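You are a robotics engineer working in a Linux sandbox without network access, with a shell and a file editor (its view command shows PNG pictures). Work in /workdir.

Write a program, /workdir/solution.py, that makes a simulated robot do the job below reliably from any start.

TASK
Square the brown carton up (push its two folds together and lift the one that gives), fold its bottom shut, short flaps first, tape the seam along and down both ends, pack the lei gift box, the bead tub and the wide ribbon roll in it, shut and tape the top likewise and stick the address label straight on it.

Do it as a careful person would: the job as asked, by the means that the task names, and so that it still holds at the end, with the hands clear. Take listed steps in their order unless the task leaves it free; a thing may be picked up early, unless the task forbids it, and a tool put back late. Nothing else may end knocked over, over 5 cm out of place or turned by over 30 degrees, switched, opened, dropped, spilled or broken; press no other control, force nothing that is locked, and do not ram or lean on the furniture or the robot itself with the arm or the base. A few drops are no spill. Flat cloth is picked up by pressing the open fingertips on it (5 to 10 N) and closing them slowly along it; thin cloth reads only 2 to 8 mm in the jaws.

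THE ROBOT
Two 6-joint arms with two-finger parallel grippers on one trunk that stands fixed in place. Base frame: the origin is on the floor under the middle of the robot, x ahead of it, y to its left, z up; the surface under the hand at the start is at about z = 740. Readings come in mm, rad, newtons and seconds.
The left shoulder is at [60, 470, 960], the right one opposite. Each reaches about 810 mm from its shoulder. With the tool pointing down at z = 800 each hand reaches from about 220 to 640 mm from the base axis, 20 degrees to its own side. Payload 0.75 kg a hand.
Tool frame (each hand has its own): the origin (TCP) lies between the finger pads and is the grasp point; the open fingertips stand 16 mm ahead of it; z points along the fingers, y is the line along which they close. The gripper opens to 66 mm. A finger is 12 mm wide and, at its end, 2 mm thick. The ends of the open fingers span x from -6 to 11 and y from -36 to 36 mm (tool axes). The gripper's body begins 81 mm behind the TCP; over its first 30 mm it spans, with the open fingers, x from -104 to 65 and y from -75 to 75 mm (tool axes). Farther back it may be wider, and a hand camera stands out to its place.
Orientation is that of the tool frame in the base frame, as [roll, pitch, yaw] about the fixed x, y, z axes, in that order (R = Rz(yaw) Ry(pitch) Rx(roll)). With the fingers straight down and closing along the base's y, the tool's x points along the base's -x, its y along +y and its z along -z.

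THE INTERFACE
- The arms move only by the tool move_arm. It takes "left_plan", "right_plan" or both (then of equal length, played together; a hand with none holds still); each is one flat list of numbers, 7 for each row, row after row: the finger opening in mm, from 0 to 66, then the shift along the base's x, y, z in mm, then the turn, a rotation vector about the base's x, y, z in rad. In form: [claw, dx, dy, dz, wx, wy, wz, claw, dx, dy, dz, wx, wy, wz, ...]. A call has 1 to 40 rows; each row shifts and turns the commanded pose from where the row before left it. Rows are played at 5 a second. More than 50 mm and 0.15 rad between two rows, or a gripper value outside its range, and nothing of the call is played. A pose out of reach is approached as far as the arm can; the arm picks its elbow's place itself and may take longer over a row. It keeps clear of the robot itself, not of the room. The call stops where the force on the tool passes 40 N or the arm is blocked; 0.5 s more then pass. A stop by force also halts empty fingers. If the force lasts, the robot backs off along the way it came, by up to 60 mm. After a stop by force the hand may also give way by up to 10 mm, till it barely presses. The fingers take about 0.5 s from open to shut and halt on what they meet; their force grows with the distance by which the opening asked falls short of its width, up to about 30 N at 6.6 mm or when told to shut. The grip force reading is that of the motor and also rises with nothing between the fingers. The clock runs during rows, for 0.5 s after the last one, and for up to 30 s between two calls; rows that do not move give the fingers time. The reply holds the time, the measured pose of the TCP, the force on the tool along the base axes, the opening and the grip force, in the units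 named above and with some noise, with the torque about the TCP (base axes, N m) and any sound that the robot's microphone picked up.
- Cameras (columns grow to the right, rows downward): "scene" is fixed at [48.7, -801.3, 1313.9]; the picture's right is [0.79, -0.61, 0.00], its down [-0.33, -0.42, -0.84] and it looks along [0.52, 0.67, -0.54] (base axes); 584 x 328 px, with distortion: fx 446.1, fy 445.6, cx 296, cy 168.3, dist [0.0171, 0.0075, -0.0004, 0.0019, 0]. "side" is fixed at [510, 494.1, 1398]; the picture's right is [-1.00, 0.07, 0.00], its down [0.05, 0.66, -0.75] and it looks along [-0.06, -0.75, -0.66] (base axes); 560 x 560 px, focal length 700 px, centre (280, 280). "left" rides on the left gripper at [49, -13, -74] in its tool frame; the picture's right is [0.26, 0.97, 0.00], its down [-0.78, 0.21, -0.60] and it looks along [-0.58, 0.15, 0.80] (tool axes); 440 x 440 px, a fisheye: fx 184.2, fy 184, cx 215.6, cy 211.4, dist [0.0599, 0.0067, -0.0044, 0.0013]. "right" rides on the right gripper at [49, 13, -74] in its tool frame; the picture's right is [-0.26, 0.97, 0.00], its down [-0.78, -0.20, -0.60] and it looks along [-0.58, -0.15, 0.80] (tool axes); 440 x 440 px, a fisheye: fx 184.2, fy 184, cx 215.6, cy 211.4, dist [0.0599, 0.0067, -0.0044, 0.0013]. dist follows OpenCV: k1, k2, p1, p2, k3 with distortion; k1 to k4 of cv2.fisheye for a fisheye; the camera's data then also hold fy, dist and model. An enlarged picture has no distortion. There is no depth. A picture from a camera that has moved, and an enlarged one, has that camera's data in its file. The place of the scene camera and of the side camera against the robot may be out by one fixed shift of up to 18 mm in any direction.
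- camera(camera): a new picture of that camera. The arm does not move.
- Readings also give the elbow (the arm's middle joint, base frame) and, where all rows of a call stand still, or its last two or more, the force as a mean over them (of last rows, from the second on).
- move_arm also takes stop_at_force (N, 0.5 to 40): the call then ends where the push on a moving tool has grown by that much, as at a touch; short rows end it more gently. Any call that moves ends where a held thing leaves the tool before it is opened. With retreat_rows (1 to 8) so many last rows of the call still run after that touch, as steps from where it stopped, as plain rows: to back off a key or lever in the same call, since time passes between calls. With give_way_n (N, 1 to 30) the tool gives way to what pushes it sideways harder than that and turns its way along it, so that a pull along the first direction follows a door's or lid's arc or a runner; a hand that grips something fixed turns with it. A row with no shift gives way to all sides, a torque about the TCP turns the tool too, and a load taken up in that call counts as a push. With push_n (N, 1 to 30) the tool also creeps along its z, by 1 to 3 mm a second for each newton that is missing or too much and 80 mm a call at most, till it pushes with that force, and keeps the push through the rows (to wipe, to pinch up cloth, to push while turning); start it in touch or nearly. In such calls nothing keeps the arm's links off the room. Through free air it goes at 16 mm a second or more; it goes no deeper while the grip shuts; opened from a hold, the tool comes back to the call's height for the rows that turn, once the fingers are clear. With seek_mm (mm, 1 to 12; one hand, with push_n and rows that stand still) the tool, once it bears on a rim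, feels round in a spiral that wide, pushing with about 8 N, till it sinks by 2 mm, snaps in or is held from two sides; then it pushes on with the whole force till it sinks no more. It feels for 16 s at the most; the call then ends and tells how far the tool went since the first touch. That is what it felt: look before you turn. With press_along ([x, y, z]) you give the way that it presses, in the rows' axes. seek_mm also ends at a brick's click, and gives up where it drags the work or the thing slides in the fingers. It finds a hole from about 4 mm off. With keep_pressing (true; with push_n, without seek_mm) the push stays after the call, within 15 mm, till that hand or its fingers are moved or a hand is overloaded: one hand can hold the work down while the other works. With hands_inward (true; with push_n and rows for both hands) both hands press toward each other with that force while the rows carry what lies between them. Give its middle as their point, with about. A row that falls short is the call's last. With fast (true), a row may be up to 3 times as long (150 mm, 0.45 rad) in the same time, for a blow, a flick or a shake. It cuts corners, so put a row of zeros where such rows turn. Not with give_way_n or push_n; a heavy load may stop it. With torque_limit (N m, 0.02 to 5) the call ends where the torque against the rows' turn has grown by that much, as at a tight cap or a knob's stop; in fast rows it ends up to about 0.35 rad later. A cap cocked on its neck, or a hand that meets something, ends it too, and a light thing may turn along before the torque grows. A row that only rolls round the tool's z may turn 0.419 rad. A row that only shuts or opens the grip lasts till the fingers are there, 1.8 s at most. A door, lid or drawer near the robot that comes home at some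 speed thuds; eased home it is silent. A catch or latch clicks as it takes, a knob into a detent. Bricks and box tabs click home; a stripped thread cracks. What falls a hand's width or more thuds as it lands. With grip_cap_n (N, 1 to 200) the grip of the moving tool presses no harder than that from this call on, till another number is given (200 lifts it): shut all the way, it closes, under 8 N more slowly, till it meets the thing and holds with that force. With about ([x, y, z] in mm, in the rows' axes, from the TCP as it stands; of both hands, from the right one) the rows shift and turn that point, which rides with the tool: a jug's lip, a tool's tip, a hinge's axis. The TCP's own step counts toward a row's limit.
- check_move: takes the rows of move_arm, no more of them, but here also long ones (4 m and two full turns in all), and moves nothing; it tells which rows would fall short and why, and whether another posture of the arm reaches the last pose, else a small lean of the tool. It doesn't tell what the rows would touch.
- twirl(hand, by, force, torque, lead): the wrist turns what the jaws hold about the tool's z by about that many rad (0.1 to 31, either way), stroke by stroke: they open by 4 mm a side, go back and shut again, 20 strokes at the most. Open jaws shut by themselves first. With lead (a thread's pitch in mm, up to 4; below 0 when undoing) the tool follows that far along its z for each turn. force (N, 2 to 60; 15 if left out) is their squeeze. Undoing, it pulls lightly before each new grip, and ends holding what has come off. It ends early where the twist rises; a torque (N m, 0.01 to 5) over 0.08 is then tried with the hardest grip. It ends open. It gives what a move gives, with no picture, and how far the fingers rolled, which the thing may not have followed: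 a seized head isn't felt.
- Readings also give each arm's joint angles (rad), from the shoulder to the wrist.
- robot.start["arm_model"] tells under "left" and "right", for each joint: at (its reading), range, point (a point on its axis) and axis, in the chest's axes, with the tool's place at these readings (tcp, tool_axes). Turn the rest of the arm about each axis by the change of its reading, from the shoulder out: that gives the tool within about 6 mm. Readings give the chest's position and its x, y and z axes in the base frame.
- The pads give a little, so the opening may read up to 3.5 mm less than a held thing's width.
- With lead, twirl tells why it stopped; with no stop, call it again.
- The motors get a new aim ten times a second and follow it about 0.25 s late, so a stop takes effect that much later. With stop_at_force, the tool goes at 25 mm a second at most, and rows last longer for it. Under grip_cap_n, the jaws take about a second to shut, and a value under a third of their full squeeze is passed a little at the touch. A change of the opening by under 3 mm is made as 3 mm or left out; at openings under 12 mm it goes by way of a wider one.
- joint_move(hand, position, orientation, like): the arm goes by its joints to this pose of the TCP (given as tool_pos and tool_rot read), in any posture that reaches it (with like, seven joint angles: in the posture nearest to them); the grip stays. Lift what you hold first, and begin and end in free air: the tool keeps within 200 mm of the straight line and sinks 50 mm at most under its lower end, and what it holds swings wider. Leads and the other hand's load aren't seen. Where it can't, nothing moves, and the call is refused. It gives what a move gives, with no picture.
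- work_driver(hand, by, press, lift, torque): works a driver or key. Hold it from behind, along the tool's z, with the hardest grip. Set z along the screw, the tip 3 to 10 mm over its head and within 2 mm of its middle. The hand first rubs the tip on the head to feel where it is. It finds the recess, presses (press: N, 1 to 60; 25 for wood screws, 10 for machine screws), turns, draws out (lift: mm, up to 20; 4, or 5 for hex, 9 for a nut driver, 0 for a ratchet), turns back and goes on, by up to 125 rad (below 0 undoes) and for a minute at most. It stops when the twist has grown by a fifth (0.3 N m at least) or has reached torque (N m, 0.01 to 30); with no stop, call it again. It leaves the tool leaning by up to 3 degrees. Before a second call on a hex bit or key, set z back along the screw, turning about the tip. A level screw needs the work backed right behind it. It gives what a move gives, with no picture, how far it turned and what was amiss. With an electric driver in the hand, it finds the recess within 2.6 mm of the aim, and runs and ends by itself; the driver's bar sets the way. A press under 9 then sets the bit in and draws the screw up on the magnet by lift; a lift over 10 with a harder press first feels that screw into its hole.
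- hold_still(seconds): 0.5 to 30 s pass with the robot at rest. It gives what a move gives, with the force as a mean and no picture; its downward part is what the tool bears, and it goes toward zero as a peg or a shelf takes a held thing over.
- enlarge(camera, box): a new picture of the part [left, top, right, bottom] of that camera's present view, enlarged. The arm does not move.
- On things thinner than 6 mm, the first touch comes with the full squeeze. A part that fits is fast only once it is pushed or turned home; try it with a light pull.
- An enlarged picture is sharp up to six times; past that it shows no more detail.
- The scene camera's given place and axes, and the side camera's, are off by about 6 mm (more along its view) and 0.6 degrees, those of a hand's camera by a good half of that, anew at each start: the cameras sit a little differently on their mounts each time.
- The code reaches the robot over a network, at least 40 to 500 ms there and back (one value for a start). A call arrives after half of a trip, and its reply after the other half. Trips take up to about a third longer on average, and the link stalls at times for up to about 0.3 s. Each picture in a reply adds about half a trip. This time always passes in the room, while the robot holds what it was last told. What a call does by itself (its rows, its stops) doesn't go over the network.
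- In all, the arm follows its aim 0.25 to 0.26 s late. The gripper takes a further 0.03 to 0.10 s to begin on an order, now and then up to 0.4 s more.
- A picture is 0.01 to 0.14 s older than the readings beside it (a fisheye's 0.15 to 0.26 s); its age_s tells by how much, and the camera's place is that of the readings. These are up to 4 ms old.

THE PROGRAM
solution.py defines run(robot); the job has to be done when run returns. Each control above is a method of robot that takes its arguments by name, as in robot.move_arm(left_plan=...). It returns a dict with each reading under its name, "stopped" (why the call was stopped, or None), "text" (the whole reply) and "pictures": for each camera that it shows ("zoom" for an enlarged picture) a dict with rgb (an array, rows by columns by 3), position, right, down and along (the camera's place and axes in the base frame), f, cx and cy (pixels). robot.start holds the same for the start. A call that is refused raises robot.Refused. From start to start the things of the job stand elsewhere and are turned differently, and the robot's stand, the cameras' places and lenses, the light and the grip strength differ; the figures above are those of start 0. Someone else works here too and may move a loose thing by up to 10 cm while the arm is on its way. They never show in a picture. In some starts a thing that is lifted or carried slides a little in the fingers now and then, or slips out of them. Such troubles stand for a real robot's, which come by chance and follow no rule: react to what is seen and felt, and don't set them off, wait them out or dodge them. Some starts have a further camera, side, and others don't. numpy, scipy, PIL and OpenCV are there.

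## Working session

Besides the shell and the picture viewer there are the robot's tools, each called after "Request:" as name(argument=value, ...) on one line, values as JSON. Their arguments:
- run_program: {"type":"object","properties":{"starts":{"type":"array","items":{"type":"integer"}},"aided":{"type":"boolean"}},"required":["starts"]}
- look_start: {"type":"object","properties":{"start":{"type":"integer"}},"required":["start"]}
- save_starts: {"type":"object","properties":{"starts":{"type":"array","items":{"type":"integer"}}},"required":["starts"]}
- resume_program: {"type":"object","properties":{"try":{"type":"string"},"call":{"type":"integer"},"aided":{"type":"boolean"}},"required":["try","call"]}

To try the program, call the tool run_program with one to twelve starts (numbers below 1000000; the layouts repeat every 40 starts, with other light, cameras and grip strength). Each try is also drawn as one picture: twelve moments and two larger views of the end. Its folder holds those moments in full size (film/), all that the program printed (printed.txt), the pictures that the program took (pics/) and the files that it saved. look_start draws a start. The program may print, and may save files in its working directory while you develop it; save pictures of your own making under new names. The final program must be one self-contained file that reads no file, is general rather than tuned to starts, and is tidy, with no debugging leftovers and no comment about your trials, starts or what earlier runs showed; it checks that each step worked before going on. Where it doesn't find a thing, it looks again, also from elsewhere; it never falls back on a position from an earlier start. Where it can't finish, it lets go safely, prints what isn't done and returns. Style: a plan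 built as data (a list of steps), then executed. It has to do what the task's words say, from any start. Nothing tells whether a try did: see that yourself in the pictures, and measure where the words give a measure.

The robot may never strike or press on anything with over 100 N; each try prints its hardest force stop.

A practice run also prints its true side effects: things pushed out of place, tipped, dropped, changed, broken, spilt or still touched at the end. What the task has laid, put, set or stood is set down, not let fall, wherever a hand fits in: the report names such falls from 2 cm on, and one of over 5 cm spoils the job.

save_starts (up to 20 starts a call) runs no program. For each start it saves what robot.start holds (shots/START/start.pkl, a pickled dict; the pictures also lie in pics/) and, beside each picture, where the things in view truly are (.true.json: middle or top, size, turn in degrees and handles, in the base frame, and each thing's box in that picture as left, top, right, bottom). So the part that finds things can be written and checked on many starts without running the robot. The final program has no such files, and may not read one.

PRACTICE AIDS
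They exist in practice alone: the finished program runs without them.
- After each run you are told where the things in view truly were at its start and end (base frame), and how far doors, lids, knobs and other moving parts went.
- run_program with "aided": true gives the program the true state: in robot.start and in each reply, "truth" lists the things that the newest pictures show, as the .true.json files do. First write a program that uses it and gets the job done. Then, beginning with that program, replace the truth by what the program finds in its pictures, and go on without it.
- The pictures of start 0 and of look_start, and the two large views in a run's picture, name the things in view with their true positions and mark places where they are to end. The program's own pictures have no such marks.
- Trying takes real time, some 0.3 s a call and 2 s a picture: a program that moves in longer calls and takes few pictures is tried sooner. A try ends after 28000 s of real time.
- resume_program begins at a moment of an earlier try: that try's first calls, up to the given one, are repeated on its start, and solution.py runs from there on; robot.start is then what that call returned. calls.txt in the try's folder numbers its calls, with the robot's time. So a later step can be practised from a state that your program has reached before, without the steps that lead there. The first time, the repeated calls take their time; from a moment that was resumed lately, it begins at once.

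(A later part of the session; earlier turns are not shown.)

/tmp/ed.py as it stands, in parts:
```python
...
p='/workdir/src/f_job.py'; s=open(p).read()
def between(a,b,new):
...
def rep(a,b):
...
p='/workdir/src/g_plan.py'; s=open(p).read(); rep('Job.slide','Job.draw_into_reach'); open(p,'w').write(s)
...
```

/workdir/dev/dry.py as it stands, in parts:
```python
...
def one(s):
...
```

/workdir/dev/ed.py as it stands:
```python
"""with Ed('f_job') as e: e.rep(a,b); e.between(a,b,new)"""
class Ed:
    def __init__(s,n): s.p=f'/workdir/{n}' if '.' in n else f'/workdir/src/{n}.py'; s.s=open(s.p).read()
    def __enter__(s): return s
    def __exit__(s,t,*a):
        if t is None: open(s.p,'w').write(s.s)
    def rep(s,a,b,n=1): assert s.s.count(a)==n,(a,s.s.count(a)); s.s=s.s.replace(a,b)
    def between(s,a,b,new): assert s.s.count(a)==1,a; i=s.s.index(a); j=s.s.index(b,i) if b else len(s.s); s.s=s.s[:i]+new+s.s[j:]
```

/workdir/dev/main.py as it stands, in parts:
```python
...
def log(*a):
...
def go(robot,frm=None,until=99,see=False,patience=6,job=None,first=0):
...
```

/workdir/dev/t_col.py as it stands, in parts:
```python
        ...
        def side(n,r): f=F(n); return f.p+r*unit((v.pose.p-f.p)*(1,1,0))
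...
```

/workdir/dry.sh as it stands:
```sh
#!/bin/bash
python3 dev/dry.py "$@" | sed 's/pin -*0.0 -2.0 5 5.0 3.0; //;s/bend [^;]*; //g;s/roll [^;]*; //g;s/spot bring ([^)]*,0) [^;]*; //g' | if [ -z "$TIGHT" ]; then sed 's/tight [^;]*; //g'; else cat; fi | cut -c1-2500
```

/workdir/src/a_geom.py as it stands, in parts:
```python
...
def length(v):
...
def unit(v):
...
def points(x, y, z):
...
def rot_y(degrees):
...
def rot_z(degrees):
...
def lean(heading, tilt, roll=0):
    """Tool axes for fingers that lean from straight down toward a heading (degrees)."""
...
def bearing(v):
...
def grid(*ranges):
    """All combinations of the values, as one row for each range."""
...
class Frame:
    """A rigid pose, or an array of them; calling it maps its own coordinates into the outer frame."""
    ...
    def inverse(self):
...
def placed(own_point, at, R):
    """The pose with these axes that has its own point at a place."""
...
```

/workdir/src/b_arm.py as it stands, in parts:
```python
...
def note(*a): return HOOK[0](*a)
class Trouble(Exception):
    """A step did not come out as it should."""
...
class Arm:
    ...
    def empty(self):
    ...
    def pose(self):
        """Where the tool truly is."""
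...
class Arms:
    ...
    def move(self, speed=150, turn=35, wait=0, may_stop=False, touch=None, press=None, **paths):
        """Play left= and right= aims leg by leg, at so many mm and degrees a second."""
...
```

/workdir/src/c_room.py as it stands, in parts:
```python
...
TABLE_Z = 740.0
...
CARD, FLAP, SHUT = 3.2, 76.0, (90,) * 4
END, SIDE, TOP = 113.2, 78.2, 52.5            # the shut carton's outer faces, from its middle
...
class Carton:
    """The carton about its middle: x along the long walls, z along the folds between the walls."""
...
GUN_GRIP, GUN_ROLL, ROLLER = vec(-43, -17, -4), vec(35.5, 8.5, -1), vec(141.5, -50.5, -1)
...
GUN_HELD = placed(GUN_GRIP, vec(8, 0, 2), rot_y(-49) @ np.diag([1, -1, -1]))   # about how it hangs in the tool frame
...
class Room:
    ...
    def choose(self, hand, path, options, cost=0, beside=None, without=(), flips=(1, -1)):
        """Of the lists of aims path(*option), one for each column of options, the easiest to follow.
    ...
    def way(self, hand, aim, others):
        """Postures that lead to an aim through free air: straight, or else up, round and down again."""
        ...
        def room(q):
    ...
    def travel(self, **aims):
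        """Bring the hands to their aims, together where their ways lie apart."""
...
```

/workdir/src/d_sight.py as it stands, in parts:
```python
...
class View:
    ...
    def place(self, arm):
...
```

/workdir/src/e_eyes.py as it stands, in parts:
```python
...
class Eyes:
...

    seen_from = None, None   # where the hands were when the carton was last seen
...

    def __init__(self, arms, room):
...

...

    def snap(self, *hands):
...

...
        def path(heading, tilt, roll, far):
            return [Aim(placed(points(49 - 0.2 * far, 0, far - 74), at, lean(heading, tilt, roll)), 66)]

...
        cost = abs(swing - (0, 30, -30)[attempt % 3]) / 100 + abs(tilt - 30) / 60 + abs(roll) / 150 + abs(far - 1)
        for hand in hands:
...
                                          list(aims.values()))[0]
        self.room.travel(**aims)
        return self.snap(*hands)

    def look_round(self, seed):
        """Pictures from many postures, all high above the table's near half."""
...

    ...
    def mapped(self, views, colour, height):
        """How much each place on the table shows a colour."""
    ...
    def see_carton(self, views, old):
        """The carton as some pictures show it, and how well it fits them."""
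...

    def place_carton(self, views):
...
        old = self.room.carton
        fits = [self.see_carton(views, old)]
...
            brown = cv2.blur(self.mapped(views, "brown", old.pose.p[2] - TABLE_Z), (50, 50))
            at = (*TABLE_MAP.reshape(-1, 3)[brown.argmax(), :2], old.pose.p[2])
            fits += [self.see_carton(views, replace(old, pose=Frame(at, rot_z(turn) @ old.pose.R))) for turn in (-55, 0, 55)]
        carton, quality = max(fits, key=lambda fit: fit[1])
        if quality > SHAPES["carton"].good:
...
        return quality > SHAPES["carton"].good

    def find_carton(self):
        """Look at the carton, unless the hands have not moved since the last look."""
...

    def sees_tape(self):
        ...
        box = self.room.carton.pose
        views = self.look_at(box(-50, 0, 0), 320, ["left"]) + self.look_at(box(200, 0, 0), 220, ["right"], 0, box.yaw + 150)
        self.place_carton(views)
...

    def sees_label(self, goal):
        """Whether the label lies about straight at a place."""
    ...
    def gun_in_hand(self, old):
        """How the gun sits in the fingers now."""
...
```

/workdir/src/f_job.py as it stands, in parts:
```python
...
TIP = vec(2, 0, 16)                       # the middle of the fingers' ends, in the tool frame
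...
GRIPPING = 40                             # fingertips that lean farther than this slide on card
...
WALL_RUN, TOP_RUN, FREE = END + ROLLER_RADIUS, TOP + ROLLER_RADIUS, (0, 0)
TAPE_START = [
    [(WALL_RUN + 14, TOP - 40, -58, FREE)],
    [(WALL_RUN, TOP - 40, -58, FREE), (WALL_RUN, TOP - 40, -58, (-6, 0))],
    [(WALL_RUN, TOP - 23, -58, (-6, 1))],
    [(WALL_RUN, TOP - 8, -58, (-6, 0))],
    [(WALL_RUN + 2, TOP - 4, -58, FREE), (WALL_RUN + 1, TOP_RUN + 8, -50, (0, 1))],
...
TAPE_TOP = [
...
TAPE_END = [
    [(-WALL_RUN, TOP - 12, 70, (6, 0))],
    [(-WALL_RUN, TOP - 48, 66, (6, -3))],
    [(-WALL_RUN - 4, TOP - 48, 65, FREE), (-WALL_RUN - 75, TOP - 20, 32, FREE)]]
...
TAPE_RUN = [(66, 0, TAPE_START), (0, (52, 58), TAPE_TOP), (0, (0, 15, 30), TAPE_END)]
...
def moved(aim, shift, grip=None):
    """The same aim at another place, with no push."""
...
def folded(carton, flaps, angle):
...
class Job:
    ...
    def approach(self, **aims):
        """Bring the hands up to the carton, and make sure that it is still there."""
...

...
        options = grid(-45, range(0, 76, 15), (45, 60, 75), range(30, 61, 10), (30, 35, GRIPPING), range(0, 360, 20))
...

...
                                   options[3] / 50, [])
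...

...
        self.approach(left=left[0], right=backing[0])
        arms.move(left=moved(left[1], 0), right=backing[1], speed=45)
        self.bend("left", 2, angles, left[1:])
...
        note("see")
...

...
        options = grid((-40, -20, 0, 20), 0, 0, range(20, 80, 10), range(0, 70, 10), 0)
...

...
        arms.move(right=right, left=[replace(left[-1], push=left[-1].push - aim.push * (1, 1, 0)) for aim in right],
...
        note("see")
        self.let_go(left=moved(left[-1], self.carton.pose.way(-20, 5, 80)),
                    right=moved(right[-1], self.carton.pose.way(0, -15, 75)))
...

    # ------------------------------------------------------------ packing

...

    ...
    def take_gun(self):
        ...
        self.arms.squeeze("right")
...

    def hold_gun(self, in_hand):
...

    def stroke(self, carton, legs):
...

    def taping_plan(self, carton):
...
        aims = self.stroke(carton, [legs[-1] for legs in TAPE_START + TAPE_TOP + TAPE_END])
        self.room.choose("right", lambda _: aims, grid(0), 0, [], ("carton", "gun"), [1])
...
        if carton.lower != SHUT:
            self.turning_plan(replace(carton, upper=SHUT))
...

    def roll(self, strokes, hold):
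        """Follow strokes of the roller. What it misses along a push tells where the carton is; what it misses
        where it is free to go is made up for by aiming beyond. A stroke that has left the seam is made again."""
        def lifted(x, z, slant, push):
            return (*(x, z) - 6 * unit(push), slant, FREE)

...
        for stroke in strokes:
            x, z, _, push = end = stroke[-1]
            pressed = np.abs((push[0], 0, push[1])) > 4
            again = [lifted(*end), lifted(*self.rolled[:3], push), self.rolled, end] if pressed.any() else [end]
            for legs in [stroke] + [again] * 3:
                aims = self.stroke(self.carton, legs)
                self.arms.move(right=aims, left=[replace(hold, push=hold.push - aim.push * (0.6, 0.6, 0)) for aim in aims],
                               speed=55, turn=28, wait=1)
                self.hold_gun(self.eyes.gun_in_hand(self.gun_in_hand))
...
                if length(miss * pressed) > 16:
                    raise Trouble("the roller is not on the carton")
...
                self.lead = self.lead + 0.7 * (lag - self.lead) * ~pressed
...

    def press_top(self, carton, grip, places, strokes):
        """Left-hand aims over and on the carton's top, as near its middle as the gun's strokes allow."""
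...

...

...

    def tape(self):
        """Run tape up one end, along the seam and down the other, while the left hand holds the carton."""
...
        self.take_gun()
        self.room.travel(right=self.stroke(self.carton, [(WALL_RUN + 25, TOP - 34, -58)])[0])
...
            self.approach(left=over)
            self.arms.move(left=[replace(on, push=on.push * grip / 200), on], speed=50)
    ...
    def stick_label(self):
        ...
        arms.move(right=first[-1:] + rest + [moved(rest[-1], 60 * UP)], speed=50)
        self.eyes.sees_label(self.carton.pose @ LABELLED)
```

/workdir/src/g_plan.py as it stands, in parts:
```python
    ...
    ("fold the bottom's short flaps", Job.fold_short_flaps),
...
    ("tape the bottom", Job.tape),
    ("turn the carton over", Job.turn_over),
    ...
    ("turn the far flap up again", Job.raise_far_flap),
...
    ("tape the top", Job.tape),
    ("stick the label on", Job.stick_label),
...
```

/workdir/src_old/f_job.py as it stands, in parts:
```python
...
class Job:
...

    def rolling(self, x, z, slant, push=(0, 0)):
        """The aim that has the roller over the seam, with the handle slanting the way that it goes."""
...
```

```bash
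cd /workdir; PYTHONPATH=dev python3 - <<'E'
from ed import *
with Ed('f_job') as e:
    e.between("    def long_flaps_plan(","    # ------------------------------------------------------------ packing",'''    def on_far_flap(self, carton, stages, beside):
        options = grid(-45, range(0, 76, 15), (45, 60, 75), range(30, 61, 10), (30, 35, GRIPPING), range(0, 360, 20))
        return self.room.choose("left", partial(on_flap, carton, 2, stages, 0), options, (options[1] + options[4]) / 300, beside)

    def far_flap_plan(self, carton):
        options, angles = grid(-45, 0, 0, range(30, 80, 10), 0, 0), np.linspace(carton.upper[2], 90, 12)
        backing = self.room.choose("right", partial(on_flap, carton, 0, [(0, -6, 0, 18), (0, -6, 1, 0)], 60), options,
                                   options[3] / 50, [])
        stages = [(angles[0], 50, 0, 18)] + [(a, 54 - max(0, a - 40) / 4, 5.5, 0) for a in angles]
        return backing, angles, self.on_far_flap(carton, stages, backing[1:])

    def fold_far_flap(self):
        """The right hand backs the carton while the left folds the far long flap down."""
        arms, (backing, angles, left) = self.arms, self.ready(self.far_flap_plan, self.near_flap_plan, self.taping_plan)
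        self.approach(left=left[0], right=backing[0])
        arms.move(left=moved(left[1], 0), right=backing[1], speed=45)
        self.bend("left", 2, angles, left[1:])
        down = moved(left[-1], (arms["left"].pose(TIP) - left[-1].pose(TIP)) * (1, 1, 0))
        arms.move(left=replace(down, push=-8 * UP), right=moved(backing[1], 0), speed=45, wait=20)
        note("see")
        self.let_go(left=moved(down, self.carton.pose.way(-20, 20, 80)), right=backing[0])
        self.room.carton = folded(self.carton, [2], 52)
        self.check_flaps([2], 35)

    def near_flap_plan(self, carton):
        stages = [(45, 50, 0, 18)] + [(a, 50, (a - 50) / 13, 0) for a in range(50, 91, 10)] + [(90, 50, 18, 0)]
        left = self.on_far_flap(carton, stages, [])
        stages = [(0, 64, 0, 18), (0, 64, 1, 0)] + [(a, 64 - a / 6, 3.5, 0) for a in range(15, 91, 15)]
        options = grid((-40, -20, 0, 20), 0, 0, range(20, 80, 10), range(0, 70, 10), 0)
        return left, self.room.choose("right", partial(on_flap, left[-1].carton, 0, stages, 60), options, options[0] / 200, left[-1:])

    def fold_near_flap(self):
        """The left hand holds the carton down by its far flap while the right folds the near one."""
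        arms, (left, right) = self.arms, self.ready(self.near_flap_plan, self.taping_plan)
        self.approach(left=left[0], right=right[0])
        arms.move(left=left[1:], speed=45)
        arms.move(right=right, left=[replace(left[-1], push=left[-1].push - aim.push * (1, 1, 0)) for aim in right],
                  speed=45, wait=20)
        note("see")
        self.let_go(left=moved(left[-1], self.carton.pose.way(-20, 5, 80)),
                    right=moved(right[-1], self.carton.pose.way(0, -15, 75)))
        self.room.carton = folded(self.carton, (0, 2), 52)
        self.check_flaps([0], 30)

''')
    e.between("TAPE_START = [","TAPE_END = [",'''TAPE_START = [
    [(WALL_RUN + 14, TOP - 40, -58, FREE)],
    [(WALL_RUN, TOP - 40, -58, FREE), (WALL_RUN, TOP - 40, -58, (-6, 0))],
    [(WALL_RUN, TOP - 23, -58, (-6, 1))],
    [(WALL_RUN, TOP - 8, -58, (-6, 0))],
    [(WALL_RUN + 2, TOP - 4, -58, FREE), (WALL_RUN + 1, TOP_RUN + 8, -50, (0, 1))],
    [(END - 20, TOP_RUN + 8, -30, (-1, 0))],
    [(END - 20, TOP_RUN, -20, (-1, -8))],
    [(60, TOP_RUN, -5, (-1, -8))],
    [(30, TOP_RUN, 0, (-1, -8))]]
TAPE_TOP = [
    [(-20, TOP_RUN, 5, (-1.5, -8))],
    [(-65, TOP_RUN, 10, (-1.5, -8))],
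    [(-END + 10, TOP_RUN, 12, (-1.5, -8))],
    [(-END + 6, TOP_RUN + 6, 20, (-1, 1)), (-WALL_RUN - 8, TOP_RUN + 3, 64, (-2, 1))],
    [(-WALL_RUN - 8, TOP - 12, 70, (-1, 0))]]
''')
    e.rep("[(-WALL_RUN, TOP - 14, 70, (6, 0))]","[(-WALL_RUN, TOP - 12, 70, (6, 0))]")
    e.between("    def rolling(","    def press_top(",'''    def stroke(self, carton, legs):
        """The aims that have the roller over the seam, with the handle slanting the way that it goes.
        The hand keeps its attitude if the gun swivels, since that only brings the roller to lie flat."""
        box, upright = carton.pose, np.array([[0, 1, 0], [0, 0, -1], [-1, 0, 0]]) @ self.gun_hanging.R.T
        return [Aim(box @ placed(self.gun_in_hand(ROLLER), (x, 0, z) + self.felt + self.lead, rot_y(-slant) @ upright), 0,
                    box.way(push[0], 0, push[1])) for x, z, slant, push in legs]

    def taping_plan(self, carton):
        self.gun_in_hand = self.gun_hanging = GUN_HELD
        self.felt = self.lead = np.zeros(3)
        aims = self.stroke(carton, [legs[-1] for legs in TAPE_START + TAPE_TOP + TAPE_END])
        self.room.choose("right", lambda _: aims, grid(0), 0, [], ("carton", "gun"), [1])
        holds = [self.press_top(carton, *part) for part in TAPE_RUN]
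        if carton.lower != SHUT:
            self.turning_plan(replace(carton, upper=SHUT))
        return holds

    def roll(self, strokes, hold):
        """Follow strokes of the roller. What it misses along a push tells where the carton is; what it misses
        where it is free to go is made up for by aiming beyond. A stroke that has left the seam is made again."""
        def lifted(x, z, slant, push):
            return (*(x, z) - 6 * unit(push), slant, FREE)

        right, box = self.arms["right"], self.carton.pose.inverse()
        for stroke in strokes:
            x, z, _, push = end = stroke[-1]
            pressed = np.abs((push[0], 0, push[1])) > 4
            again = [lifted(*end), lifted(*self.rolled[:3], push), self.rolled, end] if pressed.any() else [end]
            for legs in [stroke] + [again] * 3:
                aims = self.stroke(self.carton, legs)
                self.arms.move(right=aims, left=[replace(hold, push=hold.push - aim.push * (0.6, 0.6, 0)) for aim in aims],
                               speed=55, turn=28, wait=1)
                self.hold_gun(self.eyes.gun_in_hand(self.gun_in_hand))
                miss = (x, 0, z) + self.felt - box(right.pose(right.contact))
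                note("roll", vec(x, z), miss, self.lead, self.felt)
                if length(miss * pressed) > 16:
                    raise Trouble("the roller is not on the carton")
                lag = box.way(right.aim.pose(right.contact) - right.pose(right.contact))
                self.lead = self.lead + 0.7 * (lag - self.lead) * ~pressed
                self.felt = self.felt - miss * pressed * (1, 0, 0.5)
                if abs(miss[1]) < 7 and (pressed.any() or length(miss) < 7):
                    break
            self.rolled = end

''')
    e.rep("""        self.hold_gun(self.eyes.gun_in_hand(GUN_HELD))
""","""        self.gun_hanging = self.eyes.gun_in_hand(GUN_HELD)
        self.hold_gun(self.gun_hanging)
""")
    e.rep("""        self.ready(self.taping_plan)
""","""        holds = self.ready(self.taping_plan)
""")
    e.rep("""        for grip, places, strokes in TAPE_RUN:
            over, on = self.press_top(self.carton, grip, places, strokes)
""","""        for (grip, _, strokes), (over, on) in zip(TAPE_RUN, holds):
""")
    e.rep("        self.eyes.sees_label(","        self.eyes.sees_label(")
with Ed('g_plan') as e:
    e.rep("""    ("fold the bottom's long flaps", Job.fold_long_flaps),
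""","""    ("fold the bottom's far long flap", Job.fold_far_flap),
    ("fold the bottom's near long flap", Job.fold_near_flap),
""")
    e.rep("""    ("fold the top's long flaps", Job.fold_long_flaps),
""","""    ("fold the top's far long flap", Job.fold_far_flap),
    ("fold the top's near long flap", Job.fold_near_flap),
""")
with Ed('e_eyes') as e:
    e.between("    def look_at(","    def look_round(",'''    def look_at(self, at, distance, hands=HANDS, attempt=0, facing=None):
        """Pictures of a place from above, facing away from the shoulder if not told how; each attempt tries another side."""
        def path(heading, tilt, roll, far):
            return [Aim(placed(points(49 - 0.2 * far, 0, far - 74), at, lean(heading, tilt, roll)), 66)]

        aims, sides = {}, range(-45, 46, 15) if facing is None else (-30, 0, 30)
        swing, tilt, roll, far = grid(sides, range(0 if facing is None else 20, 51, 10), range(-150, 181, 30), (0.9, 1, 1.15))
        cost = abs(swing - (0, 30, -30)[attempt % 3]) / 100 + abs(tilt - 30) / 60 + abs(roll) / 150 + abs(far - 1)
        for hand in hands:
            heading = bearing(at - SHOULDER[hand]) if facing is None else facing
            aims[hand] = self.room.choose(hand, path, np.array([heading + swing, tilt, roll, far * distance]), cost,
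                                          list(aims.values()))[0]
        self.room.travel(**aims)
        return self.snap(*hands)

''')
    e.rep("""self.look_at(box(230, 0, 0), 280, ["right"])""","""self.look_at(box(200, 0, 0), 220, ["right"], 0, box.yaw + 150)""")
    e.between("    def place_carton(","    def find_carton(",'''    def place_carton(self, views):
        """Enter the carton as it is seen. It is also tried with its flaps as they were at the last look,
        and, where it is not as it was left, turned on the brownest place."""
        old = self.room.carton
        fits = [self.see_carton(views, old)]
        if SHUT not in (old.upper, self.seen_flaps) and np.abs(np.subtract(old.upper, self.seen_flaps)).max() > 20:
            carton, quality = self.see_carton(views, replace(fits[0][0], upper=self.seen_flaps))
            fits.append((carton, quality - 0.01))
        if max(quality for _, quality in fits) < 0.93:
            brown = cv2.blur(self.mapped(views, "brown", old.pose.p[2] - TABLE_Z), (50, 50))
            at = (*TABLE_MAP.reshape(-1, 3)[brown.argmax(), :2], old.pose.p[2])
            fits += [self.see_carton(views, replace(old, pose=Frame(at, rot_z(turn) @ old.pose.R))) for turn in (-55, 0, 55)]
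        carton, quality = max(fits, key=lambda fit: fit[1])
        if quality > SHAPES["carton"].good:
            self.room.carton, self.seen_flaps = carton, carton.upper
            self.seen_from = [self.arms[hand].aim for hand in HANDS]
        return quality > SHAPES["carton"].good

''')
    e.rep("""carton was last seen
""","""carton was last seen
    seen_flaps = Carton.upper
""")
E
sed -i "s/s.look_at(s.room.carton.pose(230,0,0),280,\['right'\]))/s.look_at(s.room.carton.pose(200,0,0),220,['right'],0,s.room.carton.pose.yaw+150)+(log('cam',I(s.room.carton.pose.inverse()(s.arms['right'].pose(49,13,-74))),I(s.room.chosen)) or []))/" dev/dry.py
time UNTIL=8 ./dry.sh 11 13 0 6 | cut -c1-900
```

```text
#### 11
[1] [2] spot bring (455,-270,-105,1) s0.0 1s; [3] spot bring (460,-275,-80,1) s2.6 2s; spot carry (340,-210,-59) s2.5 12s; [4] [5] [6] [7] CRASH ['go:111', 'attempt:36', 'tape:831', 'stroke:773'] ValueError('not enough values to unpack (expected 4, got 3)'); 
#### 13
[1] [2] spot bring (455,-250,-67,1) s0.0 1s; spot bring (420,-280,-110,1) s7.5 8s; [3] spot bring (460,-250,-80,1) s2.0 2s; spot carry (390,-160,-71) s1.5 9s; [4] [5] spot bring (390,-200,-56,1) s4.2 9s; [6] [7] CRASH ['go:111', 'attempt:36', 'tape:831', 'stroke:773'] ValueError('not enough values to unpack (expected 4, got 3)'); 
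#### 0
[1] [2] spot bring (445,-270,-106,1) s0.0 0s; [3] spot bring (460,-225,-70,1) s1.4 2s; spot carry (370,-170,-56) s2.1 8s; [4] [5] spot bring (360,-200,-56,1) s2.5 16s; [6] [7] CRASH ['go:111', 'attempt:36', 'tape:831', 'stroke:773'] ValueError('not enough values to unpack (expected 4, got 3)'); 
#### 6
[1] [2] spot bring (455,-230,-106,1) s4.0 12s; [3] spot bring (460,-250,-70,1) s1.5 2s; spot carry (370,-170,-56) s2.3 10s; [4] [5] spot bring (360,-200,-56,1) s2.4 16s; [6] [7] CRASH ['go:111', 'attempt:36', 'tape:831', 'stroke:773'] ValueError('not enough values to unpack (expected 4, got 3)'); 
real	1m36.403s
user	2m53.064s
sys	0m0.627s
```

```bash
cd /workdir; sed -i 's/\[(WALL_RUN + 25, TOP - 34, -58)\]/[(WALL_RUN + 25, TOP - 34, -58, FREE)]/' src/f_job.py; time ./dry.sh 11 13 | cut -c1-1200
```

```text
#### 11
[1] [2] spot bring (455,-270,-105,1) s0.0 1s; [3] spot bring (460,-275,-80,1) s2.6 2s; spot carry (340,-210,-59) s2.5 11s; [4] [5] [6] [7] noway left (310,-152,971) (-63,44,47,-20,53,153) {'arm': (-42, 57)}; noway left (370,330,1000) (-24,-2,104,0,78,-4) {}; TROUBLE the left arm finds no free way ['tape:839', 'park:156', 'travel:276', 'way:90', 'way:265']; ABORT; 
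#### 13
[1] [2] spot bring (455,-250,-67,1) s0.0 1s; spot bring (420,-280,-110,1) s7.5 7s; [3] spot bring (460,-250,-80,1) s2.0 2s; spot carry (390,-160,-71) s1.5 8s; [4] [5] spot bring (390,-200,-56,1) s4.2 9s; [6] [7] noway left (351,-135,971) (-59,45,46,-21,54,154) {'arm': (-43, 51)}; noway left (370,330,1000) (-24,-2,104,0,78,-4) {}; TROUBLE the left arm finds no free way ['tape:839', 'park:156', 'travel:276', 'way:90', 'way:265']; ABORT; 
real	0m46.767s
user	1m30.622s
sys	0m0.575s
```

```bash
cd /workdir; PYTHONPATH=dev python3 - <<'E'
from ed import *
with Ed('f_job') as e:
    e.between("    def taping_plan(","        if carton.lower != SHUT:",'''    def taping_plan(self, carton):
        """Make sure that the gun can run over a carton, and give the left hand's holds."""
        self.gun_hanging, self.felt, self.lead = GUN_HELD, np.zeros(3), np.zeros(3)
        self.hold_gun(GUN_HELD)
        try:
            aims = self.stroke(carton, [legs[-1] for legs in TAPE_START + TAPE_TOP + TAPE_END])
            self.room.choose("right", lambda _: aims, grid(0), 0, [], ("carton", "gun"), [1])
            holds = [self.press_top(carton, *part) for part in TAPE_RUN]
        finally:
            self.arms["right"].empty()
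''')
E
time ./dry.sh 11 13 | cut -c1-1200
```

```text
#### 11
[1] [2] spot bring (455,-270,-105,1) s0.0 1s; [3] spot bring (460,-275,-80,1) s2.6 1s; spot carry (340,-210,-59) s2.5 10s; [4] [5] [6] [7] cam (322,-85,169) (91,30,0,220); [8] spot carry (380,-275,-70) s4.5 5s; spot carry (380,-275,-70) s4.0 1s; near to left ['carry', 'approach'] {'gift box': (15, 35)}; [9] spot bring (390,-200,-53,1) s0.9 28s; [10] [11] [12] [13] [14] [15] [16] [17] cam (322,-85,169) (97,30,0,220); [18] spot stick_label (-25,-90) s3.6 0s; near to left ['stick_label'] {'carton': (12, 13)}; [19] [20] END t1317 05:04; 
#### 13
[1] [2] spot bring (455,-250,-67,1) s0.0 1s; spot bring (420,-280,-110,1) s7.5 7s; [3] spot bring (460,-250,-80,1) s2.0 1s; spot carry (390,-160,-71) s1.5 7s; [4] [5] spot bring (390,-180,-53,1) s5.2 20s; [6] [7] cam (322,-85,169) (97,30,0,220); [8] spot carry (380,-250,-70) s2.8 3s; spot carry (400,-250,-70) s1.7 1s; [9] spot bring (400,-180,-53,1) s0.7 33s; [10] spot bring (440,-240,-56,1) s1.6 4s; [11] [12] [13] spot bring (400,-180,-56,1) s1.2 2s; [14] [15] [16] [17] cam (322,-85,169) (94,30,0,220); [18] spot stick_label (-20,-90) s1.2 0s; [19] [20] END t1434 05:04; 
real	2m18.415s
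user	4m15.770s
sys	0m4.005s
```

```bash
cd /workdir; cat > solution.py <<'E'
import sys; sys.path.insert(0,'/workdir/dev')
import main
def run(robot): main.go(robot, see=True, until=99, patience=2)
E
cp solution.py tmp/full.py
cat > sum.sh <<'E'
#!/bin/bash
# sum.sh RUN : troubles, stops, sounds and results per start
for d in runs/$1_*; do echo "## $d"; awk '/==/{s=$3} /TROUBLE|STOP|SOUND|CRASH|GAVE|END| tape \(| label \(.*\) [0-9]/{print "["s"]",$0}' $d/log.txt | sed -E "s/ +/ /g;s/'//g" | cut -c1-190; done; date
E
cat > step.sh <<'E'
#!/bin/bash
# step.sh RUN_startS first last [exclude]
awk -v a=$2 -v b=$3 '/==/{s=$3} s>=a&&s<=b' runs/$1/log.txt | grep -Ev "${4:-^$}" | awk '/held/{h=$3; next} {print $0, h; h=""}' | sed -E "s/ +/ /g;s/ [BT]\([-01?,]*\)//g;s/q0\./q/;s/'//g" | cut -c1-170
E
chmod +x sum.sh step.sh
```

```text
(no output)
```

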